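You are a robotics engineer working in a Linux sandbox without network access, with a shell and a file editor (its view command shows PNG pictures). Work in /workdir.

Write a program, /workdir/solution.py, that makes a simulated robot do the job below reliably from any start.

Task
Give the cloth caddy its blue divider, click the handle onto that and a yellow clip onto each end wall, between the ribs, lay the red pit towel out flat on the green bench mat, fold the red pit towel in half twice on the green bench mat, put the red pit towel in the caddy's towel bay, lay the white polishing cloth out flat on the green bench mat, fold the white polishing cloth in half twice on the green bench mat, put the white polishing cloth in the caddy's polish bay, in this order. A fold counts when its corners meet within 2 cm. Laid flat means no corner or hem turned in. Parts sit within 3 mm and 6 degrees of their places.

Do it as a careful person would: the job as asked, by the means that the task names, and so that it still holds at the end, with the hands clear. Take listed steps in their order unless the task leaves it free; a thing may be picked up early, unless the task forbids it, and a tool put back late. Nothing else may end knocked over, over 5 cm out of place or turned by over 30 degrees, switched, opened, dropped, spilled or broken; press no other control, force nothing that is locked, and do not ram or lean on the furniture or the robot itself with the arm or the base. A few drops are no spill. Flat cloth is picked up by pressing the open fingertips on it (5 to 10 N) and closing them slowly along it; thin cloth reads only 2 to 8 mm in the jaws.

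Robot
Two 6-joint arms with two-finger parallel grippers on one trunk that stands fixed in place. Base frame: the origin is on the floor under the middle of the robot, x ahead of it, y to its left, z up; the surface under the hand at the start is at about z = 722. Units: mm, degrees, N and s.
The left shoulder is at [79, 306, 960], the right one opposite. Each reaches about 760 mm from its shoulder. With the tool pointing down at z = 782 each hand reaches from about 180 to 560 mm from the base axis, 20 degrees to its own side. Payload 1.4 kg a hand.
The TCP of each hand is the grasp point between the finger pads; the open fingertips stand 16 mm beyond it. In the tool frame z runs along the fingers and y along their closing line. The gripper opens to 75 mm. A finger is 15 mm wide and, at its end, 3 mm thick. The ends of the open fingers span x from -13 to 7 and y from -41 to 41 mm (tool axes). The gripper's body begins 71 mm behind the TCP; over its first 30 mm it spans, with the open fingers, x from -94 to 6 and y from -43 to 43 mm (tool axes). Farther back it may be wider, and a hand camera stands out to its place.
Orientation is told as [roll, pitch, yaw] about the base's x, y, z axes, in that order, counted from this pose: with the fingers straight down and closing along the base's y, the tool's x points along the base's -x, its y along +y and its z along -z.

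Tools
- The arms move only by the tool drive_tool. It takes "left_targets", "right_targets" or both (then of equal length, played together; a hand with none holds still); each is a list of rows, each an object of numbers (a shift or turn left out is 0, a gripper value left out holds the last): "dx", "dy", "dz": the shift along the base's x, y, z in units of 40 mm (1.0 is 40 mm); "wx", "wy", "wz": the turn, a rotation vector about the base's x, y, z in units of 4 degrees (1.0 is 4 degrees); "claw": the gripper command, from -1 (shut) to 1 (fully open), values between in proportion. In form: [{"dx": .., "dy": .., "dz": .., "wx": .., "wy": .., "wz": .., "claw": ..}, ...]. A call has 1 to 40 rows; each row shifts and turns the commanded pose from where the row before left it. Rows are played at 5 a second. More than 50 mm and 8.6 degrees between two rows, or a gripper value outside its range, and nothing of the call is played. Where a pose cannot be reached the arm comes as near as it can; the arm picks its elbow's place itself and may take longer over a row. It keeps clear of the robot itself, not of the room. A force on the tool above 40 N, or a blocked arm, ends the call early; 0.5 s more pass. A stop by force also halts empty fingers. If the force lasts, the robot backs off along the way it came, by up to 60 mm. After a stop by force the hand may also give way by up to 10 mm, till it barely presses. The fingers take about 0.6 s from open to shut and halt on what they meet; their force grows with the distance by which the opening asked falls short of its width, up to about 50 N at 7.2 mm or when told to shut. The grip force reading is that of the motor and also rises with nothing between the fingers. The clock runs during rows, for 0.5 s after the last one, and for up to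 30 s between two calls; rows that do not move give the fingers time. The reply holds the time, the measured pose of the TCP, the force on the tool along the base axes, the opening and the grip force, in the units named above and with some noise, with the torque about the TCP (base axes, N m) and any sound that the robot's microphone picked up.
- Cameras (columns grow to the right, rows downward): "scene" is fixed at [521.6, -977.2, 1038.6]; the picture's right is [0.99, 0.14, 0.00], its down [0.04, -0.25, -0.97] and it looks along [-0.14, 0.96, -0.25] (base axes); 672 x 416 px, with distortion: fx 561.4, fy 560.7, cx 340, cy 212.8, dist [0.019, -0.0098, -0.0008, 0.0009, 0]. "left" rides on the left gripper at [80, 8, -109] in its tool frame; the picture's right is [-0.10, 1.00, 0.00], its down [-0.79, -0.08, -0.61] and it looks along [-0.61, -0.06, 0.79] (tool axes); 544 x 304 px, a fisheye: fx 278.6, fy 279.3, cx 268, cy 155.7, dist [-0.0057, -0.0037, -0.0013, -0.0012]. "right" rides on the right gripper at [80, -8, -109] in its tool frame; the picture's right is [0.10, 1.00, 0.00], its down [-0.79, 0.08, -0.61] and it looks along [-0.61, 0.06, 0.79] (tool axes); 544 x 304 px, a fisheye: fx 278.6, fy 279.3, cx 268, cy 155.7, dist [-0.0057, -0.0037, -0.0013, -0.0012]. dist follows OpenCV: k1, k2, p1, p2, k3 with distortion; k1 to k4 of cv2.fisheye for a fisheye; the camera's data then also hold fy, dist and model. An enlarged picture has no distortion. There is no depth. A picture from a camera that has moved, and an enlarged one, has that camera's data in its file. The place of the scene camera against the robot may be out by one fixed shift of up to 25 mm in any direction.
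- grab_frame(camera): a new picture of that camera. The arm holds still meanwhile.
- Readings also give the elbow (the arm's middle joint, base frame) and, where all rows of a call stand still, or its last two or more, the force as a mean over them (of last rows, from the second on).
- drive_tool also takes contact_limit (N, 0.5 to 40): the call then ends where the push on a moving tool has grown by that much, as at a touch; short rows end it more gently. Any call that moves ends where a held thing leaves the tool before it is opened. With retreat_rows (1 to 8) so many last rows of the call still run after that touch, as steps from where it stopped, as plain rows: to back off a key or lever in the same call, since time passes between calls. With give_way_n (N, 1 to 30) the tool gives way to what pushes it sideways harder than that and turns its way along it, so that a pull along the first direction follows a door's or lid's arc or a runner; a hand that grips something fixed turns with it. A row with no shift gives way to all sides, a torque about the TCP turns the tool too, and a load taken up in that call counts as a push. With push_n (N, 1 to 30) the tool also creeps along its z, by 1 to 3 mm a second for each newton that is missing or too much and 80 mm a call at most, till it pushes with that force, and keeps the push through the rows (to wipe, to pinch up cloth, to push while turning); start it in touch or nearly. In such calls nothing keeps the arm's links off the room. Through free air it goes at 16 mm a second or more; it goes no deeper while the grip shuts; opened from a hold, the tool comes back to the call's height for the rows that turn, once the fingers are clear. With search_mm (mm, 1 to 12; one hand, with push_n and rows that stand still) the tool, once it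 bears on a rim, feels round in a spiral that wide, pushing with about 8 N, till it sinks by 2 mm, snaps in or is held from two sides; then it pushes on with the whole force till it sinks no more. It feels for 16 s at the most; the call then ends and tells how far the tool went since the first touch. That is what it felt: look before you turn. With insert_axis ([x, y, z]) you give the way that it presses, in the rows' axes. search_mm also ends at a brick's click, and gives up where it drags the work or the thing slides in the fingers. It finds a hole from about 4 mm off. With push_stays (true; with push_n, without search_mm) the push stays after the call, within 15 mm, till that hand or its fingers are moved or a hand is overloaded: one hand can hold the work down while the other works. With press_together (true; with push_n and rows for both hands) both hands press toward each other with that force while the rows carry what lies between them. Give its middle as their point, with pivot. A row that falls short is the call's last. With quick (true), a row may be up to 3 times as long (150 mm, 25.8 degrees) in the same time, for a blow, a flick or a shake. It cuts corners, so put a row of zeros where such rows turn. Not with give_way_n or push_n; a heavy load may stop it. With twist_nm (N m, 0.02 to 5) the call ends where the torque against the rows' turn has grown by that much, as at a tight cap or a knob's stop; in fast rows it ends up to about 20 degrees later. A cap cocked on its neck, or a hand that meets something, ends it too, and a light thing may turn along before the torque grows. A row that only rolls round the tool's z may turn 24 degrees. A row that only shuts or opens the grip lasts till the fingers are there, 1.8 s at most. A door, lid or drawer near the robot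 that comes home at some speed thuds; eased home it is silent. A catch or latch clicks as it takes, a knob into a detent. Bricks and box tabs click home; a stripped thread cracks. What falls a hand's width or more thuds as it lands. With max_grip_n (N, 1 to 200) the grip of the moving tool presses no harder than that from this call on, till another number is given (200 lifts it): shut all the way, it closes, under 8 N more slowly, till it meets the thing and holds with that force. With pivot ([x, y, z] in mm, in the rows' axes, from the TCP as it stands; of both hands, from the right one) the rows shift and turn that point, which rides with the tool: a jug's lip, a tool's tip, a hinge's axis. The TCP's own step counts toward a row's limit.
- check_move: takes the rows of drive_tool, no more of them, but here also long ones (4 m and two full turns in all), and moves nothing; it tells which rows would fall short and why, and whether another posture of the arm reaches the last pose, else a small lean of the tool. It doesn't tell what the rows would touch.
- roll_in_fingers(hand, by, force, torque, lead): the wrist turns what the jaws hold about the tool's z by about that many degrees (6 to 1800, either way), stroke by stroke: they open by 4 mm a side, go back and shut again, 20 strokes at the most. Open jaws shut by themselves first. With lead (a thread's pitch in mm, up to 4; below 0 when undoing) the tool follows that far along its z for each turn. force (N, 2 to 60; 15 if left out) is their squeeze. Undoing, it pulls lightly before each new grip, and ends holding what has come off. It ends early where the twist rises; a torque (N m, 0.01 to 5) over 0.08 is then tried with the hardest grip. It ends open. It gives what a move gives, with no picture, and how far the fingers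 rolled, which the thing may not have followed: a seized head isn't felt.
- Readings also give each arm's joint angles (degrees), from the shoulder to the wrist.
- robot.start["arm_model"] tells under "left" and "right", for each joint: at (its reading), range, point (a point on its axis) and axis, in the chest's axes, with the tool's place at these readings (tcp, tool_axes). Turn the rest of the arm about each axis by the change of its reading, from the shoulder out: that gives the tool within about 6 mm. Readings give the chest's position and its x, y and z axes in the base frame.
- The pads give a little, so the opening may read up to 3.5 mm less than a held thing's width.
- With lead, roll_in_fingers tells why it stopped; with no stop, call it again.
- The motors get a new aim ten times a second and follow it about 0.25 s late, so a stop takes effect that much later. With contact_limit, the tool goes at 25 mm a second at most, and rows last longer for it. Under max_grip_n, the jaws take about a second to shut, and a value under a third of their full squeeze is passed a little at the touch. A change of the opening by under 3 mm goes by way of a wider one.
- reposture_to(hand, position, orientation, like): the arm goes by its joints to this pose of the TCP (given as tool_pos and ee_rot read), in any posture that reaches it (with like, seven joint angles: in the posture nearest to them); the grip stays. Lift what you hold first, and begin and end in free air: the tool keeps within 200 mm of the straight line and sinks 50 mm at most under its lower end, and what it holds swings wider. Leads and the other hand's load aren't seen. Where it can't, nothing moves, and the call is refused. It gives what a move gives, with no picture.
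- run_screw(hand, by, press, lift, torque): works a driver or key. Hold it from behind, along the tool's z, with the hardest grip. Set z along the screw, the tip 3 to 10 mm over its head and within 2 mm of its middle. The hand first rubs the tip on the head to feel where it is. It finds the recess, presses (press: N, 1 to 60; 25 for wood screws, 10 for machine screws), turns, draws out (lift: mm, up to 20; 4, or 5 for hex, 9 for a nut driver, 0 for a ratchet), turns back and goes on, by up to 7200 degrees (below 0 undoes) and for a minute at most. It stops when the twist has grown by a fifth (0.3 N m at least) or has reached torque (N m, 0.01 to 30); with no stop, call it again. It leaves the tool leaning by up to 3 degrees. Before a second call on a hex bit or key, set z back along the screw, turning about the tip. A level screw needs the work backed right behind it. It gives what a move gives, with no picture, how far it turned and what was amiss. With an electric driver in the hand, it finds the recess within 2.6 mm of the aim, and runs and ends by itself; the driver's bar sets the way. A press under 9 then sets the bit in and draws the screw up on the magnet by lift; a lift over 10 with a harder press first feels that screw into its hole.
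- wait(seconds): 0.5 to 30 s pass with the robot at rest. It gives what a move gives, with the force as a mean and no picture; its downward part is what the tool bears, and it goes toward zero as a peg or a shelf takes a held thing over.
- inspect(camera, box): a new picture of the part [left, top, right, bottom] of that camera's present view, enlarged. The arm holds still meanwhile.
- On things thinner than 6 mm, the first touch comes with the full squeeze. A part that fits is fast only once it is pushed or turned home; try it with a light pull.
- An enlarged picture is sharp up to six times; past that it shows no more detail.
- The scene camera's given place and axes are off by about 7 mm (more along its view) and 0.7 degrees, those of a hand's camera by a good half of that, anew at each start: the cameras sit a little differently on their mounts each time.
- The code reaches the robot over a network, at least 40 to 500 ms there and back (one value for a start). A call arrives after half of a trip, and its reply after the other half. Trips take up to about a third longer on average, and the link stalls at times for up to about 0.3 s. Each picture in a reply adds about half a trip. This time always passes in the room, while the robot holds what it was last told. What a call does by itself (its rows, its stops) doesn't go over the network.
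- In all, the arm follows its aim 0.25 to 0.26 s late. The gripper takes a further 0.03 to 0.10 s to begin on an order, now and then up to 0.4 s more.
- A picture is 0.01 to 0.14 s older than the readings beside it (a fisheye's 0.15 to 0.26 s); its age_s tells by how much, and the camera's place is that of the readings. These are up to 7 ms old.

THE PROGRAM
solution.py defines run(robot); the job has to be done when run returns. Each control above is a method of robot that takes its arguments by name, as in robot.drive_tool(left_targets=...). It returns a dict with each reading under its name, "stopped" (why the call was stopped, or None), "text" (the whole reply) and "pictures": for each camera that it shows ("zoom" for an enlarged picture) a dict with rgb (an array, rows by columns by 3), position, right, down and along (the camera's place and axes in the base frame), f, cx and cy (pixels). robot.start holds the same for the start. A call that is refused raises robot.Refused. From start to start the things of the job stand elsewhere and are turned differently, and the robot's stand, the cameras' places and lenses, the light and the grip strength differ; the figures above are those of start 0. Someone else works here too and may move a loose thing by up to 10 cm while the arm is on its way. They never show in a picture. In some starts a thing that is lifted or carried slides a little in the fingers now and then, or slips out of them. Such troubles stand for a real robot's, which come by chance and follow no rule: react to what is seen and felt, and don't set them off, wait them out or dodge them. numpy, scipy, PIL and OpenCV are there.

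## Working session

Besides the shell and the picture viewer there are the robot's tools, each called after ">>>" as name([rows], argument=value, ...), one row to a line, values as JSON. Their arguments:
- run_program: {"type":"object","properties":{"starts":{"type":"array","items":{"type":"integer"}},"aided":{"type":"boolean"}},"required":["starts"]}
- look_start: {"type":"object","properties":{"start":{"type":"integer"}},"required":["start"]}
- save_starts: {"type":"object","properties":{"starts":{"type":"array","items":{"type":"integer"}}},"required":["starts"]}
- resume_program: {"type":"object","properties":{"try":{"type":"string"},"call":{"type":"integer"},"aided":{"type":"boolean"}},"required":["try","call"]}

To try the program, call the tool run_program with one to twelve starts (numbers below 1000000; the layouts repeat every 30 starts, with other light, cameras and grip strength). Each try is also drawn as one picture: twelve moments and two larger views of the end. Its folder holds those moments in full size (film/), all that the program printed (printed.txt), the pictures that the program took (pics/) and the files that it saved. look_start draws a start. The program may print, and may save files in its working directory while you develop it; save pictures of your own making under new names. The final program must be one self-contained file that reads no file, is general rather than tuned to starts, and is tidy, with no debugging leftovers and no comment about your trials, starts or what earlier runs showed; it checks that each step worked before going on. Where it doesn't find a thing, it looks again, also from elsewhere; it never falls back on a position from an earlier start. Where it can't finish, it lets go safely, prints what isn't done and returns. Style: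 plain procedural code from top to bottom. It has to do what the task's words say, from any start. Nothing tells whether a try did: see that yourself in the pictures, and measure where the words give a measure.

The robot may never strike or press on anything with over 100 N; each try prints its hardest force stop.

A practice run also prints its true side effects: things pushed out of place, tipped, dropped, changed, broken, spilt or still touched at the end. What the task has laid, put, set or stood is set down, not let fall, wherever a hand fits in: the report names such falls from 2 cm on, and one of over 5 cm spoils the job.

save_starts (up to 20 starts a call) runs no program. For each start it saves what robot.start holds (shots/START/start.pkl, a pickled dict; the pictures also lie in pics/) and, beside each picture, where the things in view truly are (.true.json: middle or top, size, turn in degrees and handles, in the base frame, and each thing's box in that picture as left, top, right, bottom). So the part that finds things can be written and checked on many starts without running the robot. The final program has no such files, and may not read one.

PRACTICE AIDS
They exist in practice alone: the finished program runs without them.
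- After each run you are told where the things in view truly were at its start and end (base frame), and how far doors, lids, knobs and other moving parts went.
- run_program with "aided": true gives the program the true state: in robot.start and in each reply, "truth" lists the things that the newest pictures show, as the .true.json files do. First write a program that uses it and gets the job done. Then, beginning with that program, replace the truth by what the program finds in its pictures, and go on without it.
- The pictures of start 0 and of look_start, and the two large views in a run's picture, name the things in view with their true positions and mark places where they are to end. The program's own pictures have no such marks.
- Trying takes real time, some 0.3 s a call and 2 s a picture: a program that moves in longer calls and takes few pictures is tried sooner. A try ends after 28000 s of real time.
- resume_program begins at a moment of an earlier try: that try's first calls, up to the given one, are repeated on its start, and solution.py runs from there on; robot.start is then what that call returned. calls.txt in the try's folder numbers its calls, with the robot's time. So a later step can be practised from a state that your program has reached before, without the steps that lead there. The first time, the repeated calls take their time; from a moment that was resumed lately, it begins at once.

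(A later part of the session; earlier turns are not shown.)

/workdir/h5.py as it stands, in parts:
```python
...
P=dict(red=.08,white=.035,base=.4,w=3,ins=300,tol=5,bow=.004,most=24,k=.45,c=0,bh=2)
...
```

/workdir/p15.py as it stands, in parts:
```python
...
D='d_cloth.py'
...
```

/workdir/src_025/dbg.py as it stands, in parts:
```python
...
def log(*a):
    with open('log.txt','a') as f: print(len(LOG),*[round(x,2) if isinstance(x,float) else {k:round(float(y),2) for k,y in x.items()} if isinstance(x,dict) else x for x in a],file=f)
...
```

```bash
cd /workdir && cat > u12.py <<'E'
import sys,glob,re
col=sys.argv[1]
for b in sys.argv[2:]:
  for f in sorted(glob.glob(f'runs/{b}_start*/log.txt')):
    c=None;H=[]
    for l in open(f):
        if '===== fold ' in l: c=l.split()[3];H=[];aim=l[l.index('('):].strip()
        if c!=col: continue
        if 'HEMS' in l: H.append([round(float(x)) for x in re.findall(r'-?\d+\.\d',l)])
        if '===== fold2' in l: par=' '.join(l.split()[4:])
        if 'STACK fold' in l and H: print(f[5:8],f.split('start')[1][:3],aim,'n',len(H),'first',H[0][4:],'last',H[-1][4:],'est',H[-1][:4],l.split('gap')[1].split(' z')[0])
E
python3 u12.py red 025 026 | sed 's/, /,/g'; for s in 164 175 156; do grep -A4 "^[0-9]* stow " runs/026_start$s/log.txt | grep -E "shut|lifted|placed" | cut -c1-170; done
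```

```text
025 150 (-5,-11) n 2 first [-16,-11,10,-13] last [-2,-8,5,-6] est [-2,-1,5,-1]  23 (4,-5)(-3,-4)(-19,-2)
025 150 (-5,-11) n 3 first [-22,-9,1,-11] last [-14,-9,5,-9] est [-15,-8,-8,-8]  16 (5,0)(8,-1)(-5,-10)
025 198 (-5,-11) n 2 first [6,2,-2,2] last [2,-1,6,-3] est [-8,-1,6,-1]  24 (-1,-3)(10,-7)(-12,3)
025 198 (-5,-11) n 1 first [-15,-6,10,-7] last [-15,-6,10,-7] est [-13,-3,9,-4]  23 (6,-9)(2,-6)(-15,-18)
025 205 (-5,-11) n 2 first [-3,-3,-2,-4] last [-4,-7,11,-8] est [0,-6,11,-6]  28 (0,-5)(1,12)(-21,14)
025 205 (-5,-11) n 3 first [-1,5,-3,3] last [-7,3,1,-1] est [-11,-1,-5,-1]  24 (-5,2)(5,-2)(-19,0)
025 205 (-5,-11) n 2 first [9,-1,14,-2] last [-10,-8,4,-7] est [2,-4,8,-4]  11 (5,-6)(5,-3)(-6,-4)
025 269 (-5,-11) n 3 first [6,-2,-2,-2] last [-15,-12,0,-7] est [2,-3,-1,-3]  20 (5,1)(9,-1)(-10,-6)
025 269 (-5,-11) n 2 first [5,-2,18,-2] last [-11,-7,6,-6] est [-12,-3,10,-4]  19 (3,-8)(1,-8)(-16,-8)
026 156 (-5,-11) n 2 first [-7,-5,0,-2] last [0,-8,9,-6] est [-6,-6,8,-6]  14 (2,-7)(4,2)(-10,-1)
026 164 (-5,-11) n 1 first [-10,-7,10,-7] last [-10,-7,10,-7] est [-12,-3,8,-4]  18 (3,-8)(4,-10)(-12,-13)
026 175 (-5,-11) n 2 first [3,4,7,3] last [-1,4,7,2] est [-5,-2,9,-2]  27 (-5,-6)(8,-8)(-17,2)
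026 175 (-5,-11) n 2 first [-19,-5,8,-3] last [-2,-1,6,2] est [-11,-2,6,-3]  26 (-3,-5)(2,-2)(-24,-2)
026 175 (-5,-11) n 1 first [-5,-6,5,-5] last [-5,-6,5,-5] est [-12,-2,6,-3]  26 (0,-3)(4,1)(-22,3)
026 175 (-5,-11) n 3 first [-19,-7,6,-7] last [-4,-3,4,-5] est [-5,0,-2,0]  17 (3,-3)(1,-8)(-13,-9)
026 179 (-5,-11) n 2 first [-2,1,-4,1] last [-3,4,5,-1] est [-9,-2,5,-2]  22 (-3,2)(5,-1)(-17,1)
026 179 (-5,-11) n 2 first [13,6,6,5] last [0,1,1,0] est [-7,-2,4,-2]  23 (-5,0)(-1,-4)(-22,5)
026 179 (-5,-11) n 5 first [17,-1,9,-3] last [-2,-13,3,-22] est [4,-6,0,-6]  84 (17,-9)(-45,0)(-61,23)
026 183 (-5,-11) n 2 first [0,5,-5,5] last [-7,-4,12,-7] est [-12,-3,11,-4]  22 (1,-9)(11,-6)(-11,-3)
026 183 (-5,-11) n 5 first [22,4,8,6] last [-12,-11,3,-25] est [2,-5,0,-5]  173 (19,-10)(-52,-12)(-139,60)
026 183 (-5,-11) n 2 first [7,3,9,2] last [-4,-1,4,-3] est [-6,-2,6,-2]  25 (-5,-4)(-6,-2)(-25,4)
026 183 (-5,-11) n 3 first [5,-3,6,-3] last [-9,-10,4,-7] est [-10,-4,5,-5]  25 (-3,-1)(3,0)(-22,3)
310 placed [([78, 251, 34], 9.2)] own [[70, 242, 14], [66, 236, 61], [48, 303, 5], [71, 254, 9]]
412 placed [([-82, 310, 15], 9.2)] own [[-115, 175, 1], [-49, 174, 5], [-98, 211, 3], [-101, 202, 5]]
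585 placed [([82, 247, 34], 9.3)] own [[59, 232, 7], [69, 229, 23], [58, 237, 61], [60, 294, 5]]
235 placed [([84, 239, 27], 11.8)] own [[56, 240, 61], [62, 220, 20], [63, 223, 30], [58, 216, 33]]
330 placed [([-72, 305, 18], 8.9)] own [[-42, 144, 11], [7, 160, 38], [-128, 196, 4], [-94, 200, 26]]
```

```bash
cd /workdir && cat src/a_motion.py | sed -n 1,471p | grep -v '^$'
```

```text
"""Assembles the cloth caddy, then lays out, folds and stows the towel and the polishing cloth.
Lengths are in mm, angles in degrees. A pose is a pair (position, rotation matrix) in the base frame.
"""
import re
import cv2
import numpy as np
from scipy.linalg import block_diag
from scipy.spatial.transform import Rotation
# ---------------------------------------------------------------- geometry
UP = np.array([0.0, 0.0, 1.0])
FLAT = np.array([1.0, 1.0, 0.0])
S = {}  # what the program knows at present; filled by begin()
def turn(vector):
    return cv2.Rodrigues(np.radians(np.array(vector, float)))[0]
def yaw(angle):
    return turn([0, 0, angle])
def turn_vector(rotation):
    return Rotation.from_matrix(rotation).as_rotvec(degrees=True)
def length(vector):
    return np.linalg.norm(vector, axis=-1)
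def unit(vector):
    vector = np.asarray(vector, float)
    return vector / (length(vector)[..., None] + 1e-12)
def bearing(vector):
    return np.degrees(np.arctan2(vector[1], vector[0]))
def wrap(angle, period=360):
    return (angle + period / 2) % period - period / 2
def place(pose, points):
    """From a pose's own frame to the frame that the pose is given in."""
    return pose[0] + np.asarray(points, float) @ pose[1].T
def local(pose, points):
    return (np.asarray(points, float) - pose[0]) @ pose[1]
def compose(a, b):
    return place(a, b[0]), a[1] @ b[1]
def invert(pose):
    return -pose[0] @ pose[1], pose[1].T
def raised(pose, height):
    return pose[0] + height * UP, pose[1]
def shifted(pose, shift):
    return pose[0] + shift, pose[1]
def pivoted(pose, point, vector):
    """A pose turned about a point."""
    return point + turn(vector) @ (pose[0] - point), turn(vector) @ pose[1]
def at_height(point, z):
    return np.array([point[0], point[1], z], float)
# ---------------------------------------------------------------- the arms
SIDE = {'left': 1, 'right': -1}
DOWN = np.diag([-1.0, 1.0, -1.0])
TIP = np.array([4.0, 0.0, 16.0])  # the fingertips, in the tool frame
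UPPER_ARM, FOREARM, WRIST, ELBOW_BEND = 264.0, 252.2, 74.0, np.radians(13.77)
FLANGE = np.array([44.06, 0.0, 166.3])
JOINT_LOW = np.array([-143, -83, 42, -83, 7, -113])
JOINT_HIGH = np.array([143, 113, 170, 83, 173, 113])
DEAD_BAND = np.array([0.5, 1.1, 0.95, 0.83, 0.84, 0.85])  # how far friction and play keep a joint behind its command
PLAY = np.array([0.2, 0.06, 0.05, 0.08, 0.12, 0.2])
RATTLE = np.array([0.2, 0.1, 0.1, 0.25, 0.3, 0.3])
STIFFNESS = np.array([80.0, 80.0, 80.0, 10.0, 10.0, 10.0])  # N m per radian
# The room that the robot keeps round an arm, as balls: link (upper arm, forearm, wrist, tool), place on it and radius.
BALLS = np.array([[0, 0, 0, 10, 70], [0, 0, 0, -100, 52], [1, -35, 0, -200, 58], [1, -35, 0, -140, 42], [1, -35, 0, -80, 40],
                  [1, 0, 0, 0, 54], [1, 29, 0, 28, 43], [2, -67, 0, -4, 38], [2, -25, 0, 0, 38], [2, 20, 0, -10, 40],
                  [3, -44, 0, -110, 36], [3, -90, 50, -68, 15], [3, -90, -50, -68, 15], [3, -80, 0, -76, 22], [3, -12, 63, -66, 11],
                  [3, -12, -63, -66, 11], [3, 84, 0, -124, 17], [3, 40, 0, -112, 12], [3, -35, 45, -22, 14], [3, -35, -45, -22, 14],
                  [3, -4, 0, -4, 36]], float)
TABLE = 722.0
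CLEAR = TABLE + 128  # a TCP this high passes over everything on the bench
# Calibration, estimated from the pictures. For each arm: joint offsets (6), the camera's shift and turn on its
# mount (6), the arm base's shift and turn (6) and sag (3). For the mat and the caddy: x, y and yaw.
SLOT = {'left': slice(0, 21), 'right': slice(21, 42), 'mat': slice(42, 45), 'caddy': slice(45, 48)}
ARM_GUESS = np.r_[0, -0.5, 0.2, np.zeros(13), -0.55, 0, 0.04, 0.07, 0.42]
ARM_SPREAD = np.r_[0.6, 0.8, 1, 2.4, 1.4, 2.7, 3, 3, 3.7, [0.35] * 3, 5, 3, 3, 0.3, 0.5, 0.4, 0.03, 0.1, 0.3]
def arm_base(hand):
    return np.array([60.0, 300.0 * SIDE[hand], 960.0])
def forward(hand, joints):
    swing, shoulder, elbow, wrist, roll, spin = np.radians(joints)
    out = np.array([np.cos(swing), np.sin(swing), 0])
    side = np.array([-out[1], out[0], 0])
    pitch = shoulder + elbow + wrist
    links = np.array([UPPER_ARM, FOREARM, WRIST])
    slopes = np.array([shoulder, shoulder + elbow - ELBOW_BEND, pitch])
    centre = arm_base(hand) + out * (20 + links @ np.sin(slopes)) + UP * (links @ np.cos(slopes))
    ahead = out * np.sin(pitch) + UP * np.cos(pitch)
    x = out * np.cos(pitch) - UP * np.sin(pitch)
    y = side * np.sin(roll) - ahead * np.cos(roll)
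    rotation = np.column_stack([x * np.cos(spin) + y * np.sin(spin), y * np.cos(spin) - x * np.sin(spin),
                                ahead * np.sin(roll) + side * np.cos(roll)])
    return centre + rotation @ FLANGE, rotation
def inverse(hand, pose):
    """Joint angles for a pose; the elbow comes out straight if the pose is too far away."""
    centre = pose[0] - pose[1] @ FLANGE - arm_base(hand)
    swing = np.arctan2(centre[1], centre[0])
    out = np.array([np.cos(swing), np.sin(swing), 0])
    side = np.array([-out[1], out[0], 0])
    z = pose[1][:, 2]
    pitch = np.arctan2(z @ out, z[2]) % (2 * np.pi)
    radius, height = centre @ out - 20 - WRIST * np.sin(pitch), centre[2] - WRIST * np.cos(pitch)
    bend = np.arccos(max(-1, min(1, (radius ** 2 + height ** 2 - UPPER_ARM ** 2 - FOREARM ** 2) / (2 * UPPER_ARM * FOREARM))))
    shoulder = np.arctan2(radius, height) - np.arctan2(FOREARM * np.sin(bend), UPPER_ARM + FOREARM * np.cos(bend))
    roll = np.arccos(max(-1, min(1, z @ side)))
    x = out * np.cos(pitch) - UP * np.sin(pitch)
    y = side * np.sin(roll) - (out * np.sin(pitch) + UP * np.cos(pitch)) * np.cos(roll)
    spin = np.arctan2(y @ pose[1][:, 0], x @ pose[1][:, 0])
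    return np.degrees([swing, shoulder, bend + ELBOW_BEND, pitch - shoulder - bend - ELBOW_BEND, roll, spin])
def joint_error(errors, joints):
    """By how much the true joint angles exceed the motors' readings."""
    _, shoulder, elbow, wrist, roll, _ = np.radians(joints)
    on_wrist = (0.74 + 0.6 * np.sin(roll)) * np.sin(shoulder + elbow + wrist)
    on_elbow = on_wrist + 4.5 * np.sin(shoulder + elbow - ELBOW_BEND)
    error = errors[:6].copy()
    error[1:4] += errors[18:21] * [on_elbow + 7.9 * np.sin(shoulder), on_elbow, on_wrist]
    return error
def base_error(hand, errors):
    rotation = turn(errors[15:18])
    shift = errors[12:15] + [4.4 * errors[3], 2.2 * errors[4], 0]  # wrist offsets turn the hand more than they move its tips
    return arm_base(hand) + shift - rotation @ arm_base(hand), rotation
def errors_of(hand):
    return S['calibration'][SLOT[hand]]
def reading(hand):
    rotation = Rotation.from_euler('xyz', S['reply'][hand + '_ee_rot'], degrees=True).as_matrix()
    return np.array(S['reply'][hand + '_tool_pos'], float), rotation @ DOWN
def opening(hand):
    return S['reply'][hand + '_opening']
def true_joints(hand, read, errors):
    joints = inverse(hand, read)
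    return joints + joint_error(errors, joints) - PLAY * np.tanh((inverse(hand, S['command'][hand]) - joints) / 0.3)
def true_pose(hand, read, errors):
    return compose(base_error(hand, errors), forward(hand, true_joints(hand, read, errors)))
def tool(hand):
    """Where the TCP truly is."""
    return true_pose(hand, reading(hand), errors_of(hand))
def joints_for(hand, pose):
    return inverse(hand, compose(invert(base_error(hand, errors_of(hand))), pose))
def pose_at(hand, joints):
    return compose(base_error(hand, errors_of(hand)), forward(hand, joints))
def goal(hand):
    """Where the TCP will be after the moves planned so far."""
    return pose_at(hand, S['goal'][hand])
def reserve(hand, pose):
    """The least distance of a joint from the end of its useful range; below zero the pose is out of reach."""
    joints = joints_for(hand, pose)
    return min((joints - JOINT_LOW).min(), (JOINT_HIGH - joints).min())
def arm_balls(hand, joints):
    """The centres of the balls that fill an arm."""
    swing, shoulder, elbow, wrist = joints[:4]
    point, links = arm_base(hand) + 20 * yaw(swing)[:, 0], []
    for span, slope in ((UPPER_ARM, shoulder), (FOREARM, shoulder + elbow - np.degrees(ELBOW_BEND)), (WRIST, shoulder + elbow + wrist)):
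        rotation = yaw(swing) @ turn([0, slope, 0])
        point = point + span * rotation[:, 2]
        links.append((point, rotation))
    links.append(forward(hand, joints))
    return np.vstack([place(link, BALLS[BALLS[:, 0] == index, 1:4]) for index, link in enumerate(links)])
def balls_at(hand, pose):
    joints = joints_for(hand, pose)
    return arm_balls(hand, joints - joint_error(errors_of(hand), joints))
def arms_apart(left, right):
    """The gaps between all balls of the left arm and all of the right."""
    return length(left[..., :, None, :] - right[..., None, :, :]) - BALLS[:, 4:] - BALLS[:, 4]
def trunk_room(balls):
    """How far an arm stays from the robot's trunk and the beam that crosses it."""
    beam = length(np.maximum(np.abs(balls - [0, 0, 831.5]) - [162, 420, 29.5], 0)) - BALLS[:, 4] - 10 * (BALLS[:, 1] > 80)
    return min(beam[2:].min(), length(np.maximum(np.abs(balls[0, :2]) - [62, 90], 0)) - BALLS[0, 4])
def aim(point, heading, tilt):
    """The pose with the fingertips at a point, leaning so that they point along a heading, with the jaws level."""
    rotation = yaw(heading) @ turn([0, -tilt, 0]) @ DOWN
    return point - rotation @ TIP, rotation
def outward(hand, point):
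    return bearing(point - arm_base(hand))
def leaning(hand, point, rotation):
    """The pose with the fingertips at a point that the arm reaches with the least lean and spin away from a rotation."""
    across, poses = yaw(outward(hand, point))[:, 1], []
    for lean in sorted(range(-60, 90, 3), key=abs):
        turned = turn(-lean * across) @ rotation
        spin = S['goal'][hand][5] + wrap(joints_for(hand, (point - turned @ TIP, turned))[5] - S['goal'][hand][5])
        turned = turned @ yaw(np.clip(spin, -104, 104) - spin)
        poses.append((point - turned @ TIP, turned))
        if reserve(hand, poses[-1]) > 4:
            return poses[-1]
    return max(poses, key=lambda pose: reserve(hand, pose))
def reach(hand, point, tilt=0):
    return leaning(hand, point, aim(point, outward(hand, point), tilt)[1])
# ---------------------------------------------------------------- moving
def forget_command(hand):
    """After a stop the robot takes the place where the hand stands as its new command."""
    S['command'][hand] = reading(hand)
    S['goal'][hand] = true_joints(hand, reading(hand), errors_of(hand))
    S['lead'][hand], S['trim'][hand] = np.zeros(6), np.zeros(6)
    S['push'][hand] = np.zeros(3)
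def levers(hand, joints, point=TIP):
    """How a point of the tool moves with each joint, in mm a degree."""
    at = place(forward(hand, joints), point)
    return np.array([place(forward(hand, joints + step), point) - at for step in np.eye(6) * 0.01]) / 0.01
def queue_row(hand):
    """Queues the command that takes the joints to their goal against friction and makes them give the push."""
    joints = S['goal'][hand]
    command = joints - joint_error(errors_of(hand), joints) + S['lead'][hand] + S['trim'][hand]
    if S['push'][hand].any():
        torques = np.degrees(levers(hand, joints)) @ S['push'][hand] / 1000
        command += np.degrees(torques / STIFFNESS)
    S['queue'][hand].append((forward(hand, np.clip(command, JOINT_LOW - [4, 4, 20, 4, 4, 4], JOINT_HIGH + 4)), S['claw'][hand]))
def route(hand, pose, count):
    """Joint angles along the straight line to a pose, or straight through joint space if that line can't be held."""
    start, first, last = goal(hand), S['goal'][hand], joints_for(hand, pose)
    swing = turn_vector(pose[1] @ start[1].T)
    shares = np.arange(count + 1) / count
    path = np.array([joints_for(hand, (start[0] + share * (pose[0] - start[0]), turn(share * swing) @ start[1])) for share in shares])
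    low, high = np.min([JOINT_LOW, first, last], 0) - 2, np.max([JOINT_HIGH, first, last], 0) + 2
    if (path < low).any() or (path > high).any() or np.abs(np.diff(path, axis=0)).max() > 30:
        path = first + shares[:, None] * (last - first)
    return path[1:]
def rows_needed(hand, pose, step):
    swing = max(length(turn_vector(pose[1] @ goal(hand)[1].T)), abs(joints_for(hand, pose)[5] - S['goal'][hand][5]) * 0.8)
    return int(max(length(pose[0] - goal(hand)[0]) / step, swing / 7)) + 1
def plan(hand, pose=None, claw=None, step=35, rows=None, push=None):
    """Queues a move (step: mm a row). The opening and the force on what the tips touch change evenly along it."""
    pose = pose or goal(hand)
    count = rows or rows_needed(hand, pose, step)
    for index, joints in enumerate(route(hand, pose, count)):
        S['lead'][hand] = np.clip(S['lead'][hand] + (joints - S['goal'][hand]) * DEAD_BAND / 0.2, -DEAD_BAND, DEAD_BAND)
        S['goal'][hand] = joints
        if claw is not None:
            S['claw'][hand] += (claw - S['claw'][hand]) / (count - index)
        if push is not None:
            S['push'][hand] = S['push'][hand] + (push - S['push'][hand]) / (count - index)
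        queue_row(hand)
def pause(hand, rows):
    for _ in range(rows):
        queue_row(hand)
def plan_together(poses, step=35, **options):
    """Queues moves of one or both hands that begin and end at the same time."""
    longest = max(len(queue) for queue in S['queue'].values())
    count = max(rows_needed(hand, pose, step) for hand, pose in poses.items())
    for hand, pose in poses.items():
        pause(hand, longest - len(S['queue'][hand]))
        plan(hand, pose, rows=count, **options)
def stagger():
    """Delays one hand's queued moves by as few rows as keep the arms apart."""
    if not all(S['queue'].values()):
        return
    rows = {hand: [(S['command'][hand], S['queue'][hand][0][1])] + S['queue'][hand] for hand in SIDE}
    left, right = (np.array([arm_balls(hand, inverse(hand, pose)) for pose, _ in rows[hand]]) for hand in SIDE)
    room, ticks, best = arms_apart(left[:, None], right).min(axis=(2, 3)), np.arange(len(left) + len(right)), (-np.inf, 0)
    for delay in range(-len(left), len(right) + 1):
        gaps = room[np.clip(ticks - max(delay, 0), 0, len(left) - 1), np.clip(ticks + min(delay, 0), 0, len(right) - 1)]
        best = max(best, (min(gaps.min(), 35) - 0.3 * abs(delay), delay))
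    for hand in SIDE:
        S['queue'][hand][:0] = rows[hand][:1] * max(0, best[1] * SIDE[hand])
def send(queues):
    """Turns commanded poses into rows and runs them. Gives how many of the poses were reached."""
    rows, origins = {hand: [] for hand in queues}, []
    for index in range(max(len(queue) for queue in queues.values())):
        steps = {}
        for hand, queue in queues.items():
            pose, claw = queue[min(index, len(queue) - 1)]
            steps[hand] = pose[0] - S['command'][hand][0], turn_vector(pose[1] @ S['command'][hand][1].T), claw
            S['command'][hand] = pose
        parts = 1 + int(max(max(length(shift) / 49.5, length(swing) / 8.5) for shift, swing, _ in steps.values()))
        origins += [index] * parts
        for hand, (shift, swing, claw) in steps.items():
            values = np.r_[shift / 40 / parts, swing / 4 / parts, np.clip(claw / 37.5 - 1, -1, 1)]
            rows[hand] += [dict(zip(('dx', 'dy', 'dz', 'wx', 'wy', 'wz', 'claw'), values.tolist()))] * parts
    for first in range(0, len(origins), 40):
        reply = S['reply'] = S['robot'].drive_tool(max_grip_n=S['squeeze'], **{hand + '_targets': rows[hand][first:first + 40] for hand in queues})
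        S['snaps'] += 'snap' in reply['text'] or 'click' in reply['text']
        if reply['stopped'] or 'out of reach' in reply['text']:
            for hand in SIDE if reply['stopped'] else queues:
                forget_command(hand)
            S['adrift'] = set() if reply['stopped'] else S['adrift'] | set(queues)
            row = re.search(r'row (\d+)', reply['stopped'] or '')
            return origins[min(first + (int(row[1]) - 1 if row else 0), len(origins) - 1)]
    return origins[-1] + 1
def play():
    """Runs the queued moves. Tells whether they ran to their end.
    Cloth that settles in the jaws is often reported as lost, so that stop only counts while a part is held."""
    queues = {hand: queue for hand, queue in S['queue'].items() if queue}
    planned = {key: dict(S[key]) for key in ('goal', 'lead', 'trim', 'push')}
    S['queue'] = {hand: [] for hand in SIDE}
    for _ in range(5) if queues else ():
        S.update({key: dict(value) for key, value in planned.items()})
        done = send(queues)
        if done == max(len(queue) for queue in queues.values()):
            return True
        if S['held'] or 'left the tool' not in (S['reply']['stopped'] or ''):
            break
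        queues = {hand: queue[min(done, len(queue) - 1):] for hand, queue in queues.items()}
    return not queues
def renew_commands():
    """After a move that fell short the robot's command is unknown: gives it anew for hands that stand in free air."""
    for hand in [hand for hand in S['adrift'] if reading(hand)[0][2] > CLEAR - 20]:
        position, rotation = S['command'][hand]
        try:
            S['reply'] = S['robot'].reposture_to(hand=hand, position=position.tolist(), like=list(S['reply'][hand + '_joint angles']),
                                                 orientation=Rotation.from_matrix(rotation @ DOWN).as_euler('xyz', degrees=True).tolist())
            S['adrift'].discard(hand)
        except S['robot'].Refused:
            continue
def travel(hand, pose, claw=None, height=CLEAR):
    """Queues a move that rises clear, crosses over and comes down to a pose."""
    start = goal(hand)
    if length((pose[0] - start[0]) * FLAT) > 12 or length(turn_vector(pose[1] @ start[1].T)) > 10:
        if start[0][2] < height - 5:
            plan(hand, raised(start, height - start[0][2]))
            pause(hand, 1)
        S['trim'][hand] = np.zeros(6)
        plan(hand, raised(pose, max(0, height - pose[0][2])), claw, step=42)
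    plan(hand, pose, claw, step=25)
def tips(hand):
    return place(tool(hand), TIP)
def relax(hand):
    """Queues a row that takes all force off the hand where it stands."""
    S['goal'][hand] = joints_for(hand, tool(hand))
    S['lead'][hand], S['trim'][hand], S['push'][hand] = np.zeros(6), np.zeros(6), np.zeros(3)
    queue_row(hand)
def dip(hand, depth, rows):
    """Queues a move down by the shoulder alone, which leaves the other joints as they stand."""
    change = -depth / levers(hand, S['goal'][hand])[1, 2]
    S['lead'][hand][1] = np.sign(change) * DEAD_BAND[1]
    for _ in range(rows):
        S['goal'][hand] = S['goal'][hand] + [0, change / rows, 0, 0, 0, 0]
        queue_row(hand)
def hover(hand, pose, height):
    """Queues a move to where a dip by a height ends in a pose."""
    target = joints_for(hand, pose)
    target[1] += height / levers(hand, target)[1, 2]
    plan(hand, pose_at(hand, target), step=7)
    pause(hand, 1)
def line_up(hand, pose, point=TIP, tolerance=0.9):
    """Lets the wrist make up for the other joints' friction, until a dip would take a point of the tool to its place in a pose.
    Tells whether it stood nearly right from the first."""
    target = joints_for(hand, pose)
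    lever = levers(hand, target, point)
    sway = length(lever - lever[1] * lever[:, 2:] / lever[1, 2])
    urge, misses = np.zeros(6), []
    while play() and len(misses) < 5:
        joints = joints_for(hand, tool(hand))
        steps = np.linalg.solve(lever[[1, 3, 4]].T, (target - joints) @ lever)[1:]
        misses.append((np.abs(steps) * sway[3:5]).max())
        note('line', steps * sway[3:5])
        if misses[-1] <= tolerance + 0.3 * (len(misses) == 1):
            return len(misses) == 1
        for joint, step in zip((3, 4), steps):
            if abs(step) * sway[joint] > tolerance:
                way = np.sign(step)
                urge[joint] = urge[joint] * 1.3 + 0.14 * way if urge[joint] * way > 0 else 0.01 * way
                S['lead'][hand][joint] = way * DEAD_BAND[joint]
                S['trim'][hand][joint] = np.clip(joints[joint] + step + urge[joint] - S['goal'][hand][joint], -3.5, 3.5)
        pause(hand, 1)
    return False
```

```bash
cd /workdir && cat > u13.py <<'E'
import sys,glob,re,ast,numpy as np
R=[]
for f in sorted(glob.glob('runs/026_start*/log.txt')):
    L=open(f).read().split('\n');last=None;st=None
    for l in L:
        if '  true open' in l: last=np.array(ast.literal_eval(l.split('own ')[1].split(' d ')[0]))
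        if '===== stow' in l: st={'b':last,'p':l.split('[')[1].split(']')[0]}
        if st and re.match(r'\d+ lifted',l): st['l']=np.array(ast.literal_eval(l[l.index('[['):]));st['o']=l.split()[2]
        if st and re.match(r'\d+ placed',l): st['h']=np.array(ast.literal_eval(l.split('own ')[1]))
        if st and 'STACK stowed' in l:
            if 'h' in st and last is not st['b']:
                c=lambda P:(P-P.mean(0))[:,:2]
                w=lambda D:int(np.linalg.norm(D[:,None]-D,axis=2).max())
                print(f[14:17],st['p'],st['o'],'pinch',w(c(st['l'])-c(st['b'])),'land',w(c(st['h'])-c(st['l'])),'release',w(c(last)-c(st['h'])),'all',w(c(last)-c(st['b'])))
            st=None
E
python3 u13.py; grep -n "^def \|^[A-Z_, ]* = " src/b_vision.py | cut -c1-170; cat src/y_begin.py src/z_run.py
```

```text
151 62, 40, 8, 1.3, 5, 10, 0.5 [9.1] pinch 7 land 125 release 2 all 123
151 36, 28, 4, 0.7, 8, 0, 0.1 [3.2] pinch 20 land 17 release 2 all 38
151 62, 40, 4, 0.7, 5, 10, 0.1 [9.2] pinch 13 land 128 release 5 all 129
151 36, 40, 4, 1, 8, 0, 0.5 [3.4] pinch 14 land 17 release 8 all 21
151 62, 54, 8, 0.7, 8, 10, 0.1 [8.1] pinch 9 land 34 release 4 all 32
153 62, 40, 8, 0.7, 5, 10, 0.5 [2.3] pinch 16 land 127 release 2 all 131
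153 62, 40, 4, 1.3, 8, 0, 0.5 [4.4] pinch 12 land 23 release 1 all 18
153 36, 28, 4, 1.3, 8, 0, 0.5 [4.2] pinch 22 land 18 release 3 all 22
153 36, 54, 8, 1, 5, 0, 0.5 [6.8] pinch 27 land 36 release 6 all 61
157 36, 40, 4, 0.7, 5, 0, 0.1 [3.3] pinch 17 land 21 release 4 all 18
157 62, 40, 4, 0.7, 8, 10, 0.5 [3.2] pinch 39 land 14 release 0 all 41
157 62, 40, 8, 0.7, 8, 0, 0.1 [8.8] pinch 6 land 129 release 3 all 130
161 36, 28, 4, 0.7, 5, 10, 0.1 [4.4] pinch 13 land 10 release 1 all 15
161 36, 28, 8, 1, 5, 0, 0.1 [4.5] pinch 9 land 13 release 1 all 6
161 62, 40, 4, 1.3, 5, 10, 0.1 [9.2] pinch 10 land 161 release 1 all 160
161 62, 40, 4, 0.7, 5, 10, 0.5 [3.9] pinch 13 land 21 release 1 all 18
161 36, 28, 4, 1.3, 5, 0, 0.1 [3.9] pinch 19 land 10 release 2 all 19
161 36, 40, 8, 0.7, 8, 10, 0.5 [3.9] pinch 7 land 12 release 2 all 13
161 62, 40, 4, 1.3, 5, 10, 0.1 [3.8] pinch 7 land 16 release 5 all 16
167 62, 40, 8, 1, 8, 0, 0.1 [3.1] pinch 8 land 41 release 7 all 41
167 62, 54, 4, 1.3, 5, 0, 0.5 [4.1] pinch 4 land 18 release 5 all 19
167 62, 54, 4, 0.7, 5, 10, 0.5 [4.0] pinch 10 land 16 release 3 all 15
167 62, 54, 8, 1.3, 5, 0, 0.5 [3.8] pinch 5 land 12 release 3 all 11
170 62, 54, 4, 1.3, 5, 10, 0.1 [5.8] pinch 2 land 17 release 2 all 18
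170 36, 54, 8, 1, 5, 0, 0.1 [9.2] pinch 3 land 12 release 2 all 10
170 36, 40, 4, 1.3, 8, 10, 0.5 [8.8] pinch 4 land 6 release 2 all 6
170 62, 54, 4, 1, 5, 0, 0.1 [5.2] pinch 7 land 11 release 9 all 7
170 62, 40, 4, 0.7, 5, 0, 0.5 [3.2] pinch 14 land 21 release 2 all 17
170 62, 54, 4, 1.3, 8, 10, 0.5 [9.3] pinch 4 land 37 release 2 all 37
230 62, 40, 4, 1.3, 5, 10, 0.1 [3.4] pinch 11 land 17 release 3 all 13
230 36, 40, 8, 1, 8, 10, 0.5 [9.3] pinch 13 land 110 release 1 all 106
3:WIDE, AHEAD, BELOW, FINGERS = [60, 0, 484, 200], [90, 0, 454, 200], [90, 0, 454, 60], [170, 60, 370, 260]
4:MAT_TOP, FLOOR, RIM = TABLE + 2, TABLE + 4, TABLE + 44
5:MAT, CADDY, LABEL = np.array([320.0, 330.0, 2.0]), np.array([358.0, 178.0, 43.6]), np.array([42.0, 120.0, 0.0])
8:def finger_points(gap, side, margin=0.0):
18:def box_corners(size, centre=(0, 0, 0)):
22:def project(view, points):
27:def cover(view, points):
34:def camera_mount(hand, errors):
38:def camera_pose(view, errors):
42:def picture_pose(picture):
47:def look(hand, box=AHEAD):
64:def blanked(view, boxes):
74:def paler(hue, among):
80:def share_of_mat(channel, mat):
85:def tint(view, name):
107:def sample(image, pixels):
112:def ground(centre, radius, step):
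118:def find_rectangle(evidence, grid, size, border):
134:def box_edges(size, centre, margin, spacing, top_only=False):
146:def placed_edges(pose, edges):
152:def find_edges(view, image, edges, span, outermost=False):
170:def exact_edges(view, pixels, normals):
178:def misfit(view, points, pixels, normals):
185:def by_motion(points, gradient, pivot):
190:def weights(residual, scale):
194:def narrowing(span):
200:def frame(name, calibration=None):
206:def set_frame(name, pose):
213:def fitted_parts():
218:def loosen(name, distance):
223:LANDMARKS = [('mat', 'green', box_edges(MAT, (TABLE + 1) * UP, 15, 6, True)),
228:def sight_crossing(view, points, z):
234:def over_caddy(view, points, z, margin):
238:def in_sight(view, colour, edges):
246:def motion_between(first, second):
250:def view_spread(view):
258:def locate(view, span=12, names=('caddy', 'mat'), least=0.5):
307:def fingertip_pixel(view, near):
319:def measure_fingertips(hand):
340:def find_landmark(name, views):
355:def parking(hand):
359:def park(hand):
363:def change_to(hand):
369:def sight_pose(hand, point, height, spin=0, least_tilt=0, slant=0.2):
381:def calibrate_on(hand, name, stances, refind):
396:def caddy_in_place(view):
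408:def survey():
def begin(robot):
    S.clear()
    S.update(robot=robot, reply=robot.start, command={}, goal={}, lead={}, trim={}, push={}, fitted=[], aside=[], held={}, snaps=0, squeeze=200, adrift=set(),
             queue={hand: [] for hand in SIDE}, calibration=np.r_[ARM_GUESS, ARM_GUESS, np.zeros(6)],
             covariance=np.diag(np.r_[ARM_SPREAD, ARM_SPREAD, np.ones(6)] ** 2))
    S['claw'] = {hand: opening(hand) for hand in SIDE}
    S['mount'] = {hand: compose(invert(reading(hand)), picture_pose(robot.start['pictures'][hand])) for hand in SIDE}
    S['lens'] = {key: robot.start['pictures']['right'][key] for key in ('f', 'cx', 'cy')}
    for hand in SIDE:
        forget_command(hand)


def let_everything_go():
    """Sets down on the mat whatever the hands still hold, and takes them clear."""
    S['queue'] = {hand: [] for hand in SIDE}
    for hand in SIDE:
        relax(hand)
    play()
    for carry in list(S['held'].values()):
        set_down(dict(carry, target=(on_mat(0, 80, carry['size'][2] / 2), carry['target'][1])))
    holding = [hand for hand in SIDE if has_cloth(hand)]
    if holding:
        put_back(holding)
    for hand in SIDE:
        park(hand)
        play()


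def run(robot):
    begin(robot)
    undone = ['fit the divider', 'fit the handle', 'fit the near clip', 'fit the far clip']
    undone += [f"lay out, fold and stow the {cloth['name']}" for cloth in (TOWEL, POLISHER)]
    try:
        survey()
        clear_way()
        change_to('right')
        calibrate_on('right', 'caddy', [(190, -20, 40)], False)
        for hand, name, end in (('right', 'divider', 0), ('left', 'handle', 0), ('left', 'clip', -1), ('left', 'clip', 1)):
            mount(hand, name, end)
            note('===== mounted', name, S['reply']['time_s'])
            undone.pop(0)
        S['squeeze'] = 22
        for cloth in (TOWEL, POLISHER):
            put_away(cloth)
            undone.pop(0)
        print('The caddy is assembled and both cloths are in their bays.')
    except (RuntimeError, ValueError, IndexError, cv2.error, robot.Refused) as trouble:
        note_trouble()
        print(f"Stopped: {trouble}. Not done: {', '.join(undone)}.")
    let_everything_go()
```

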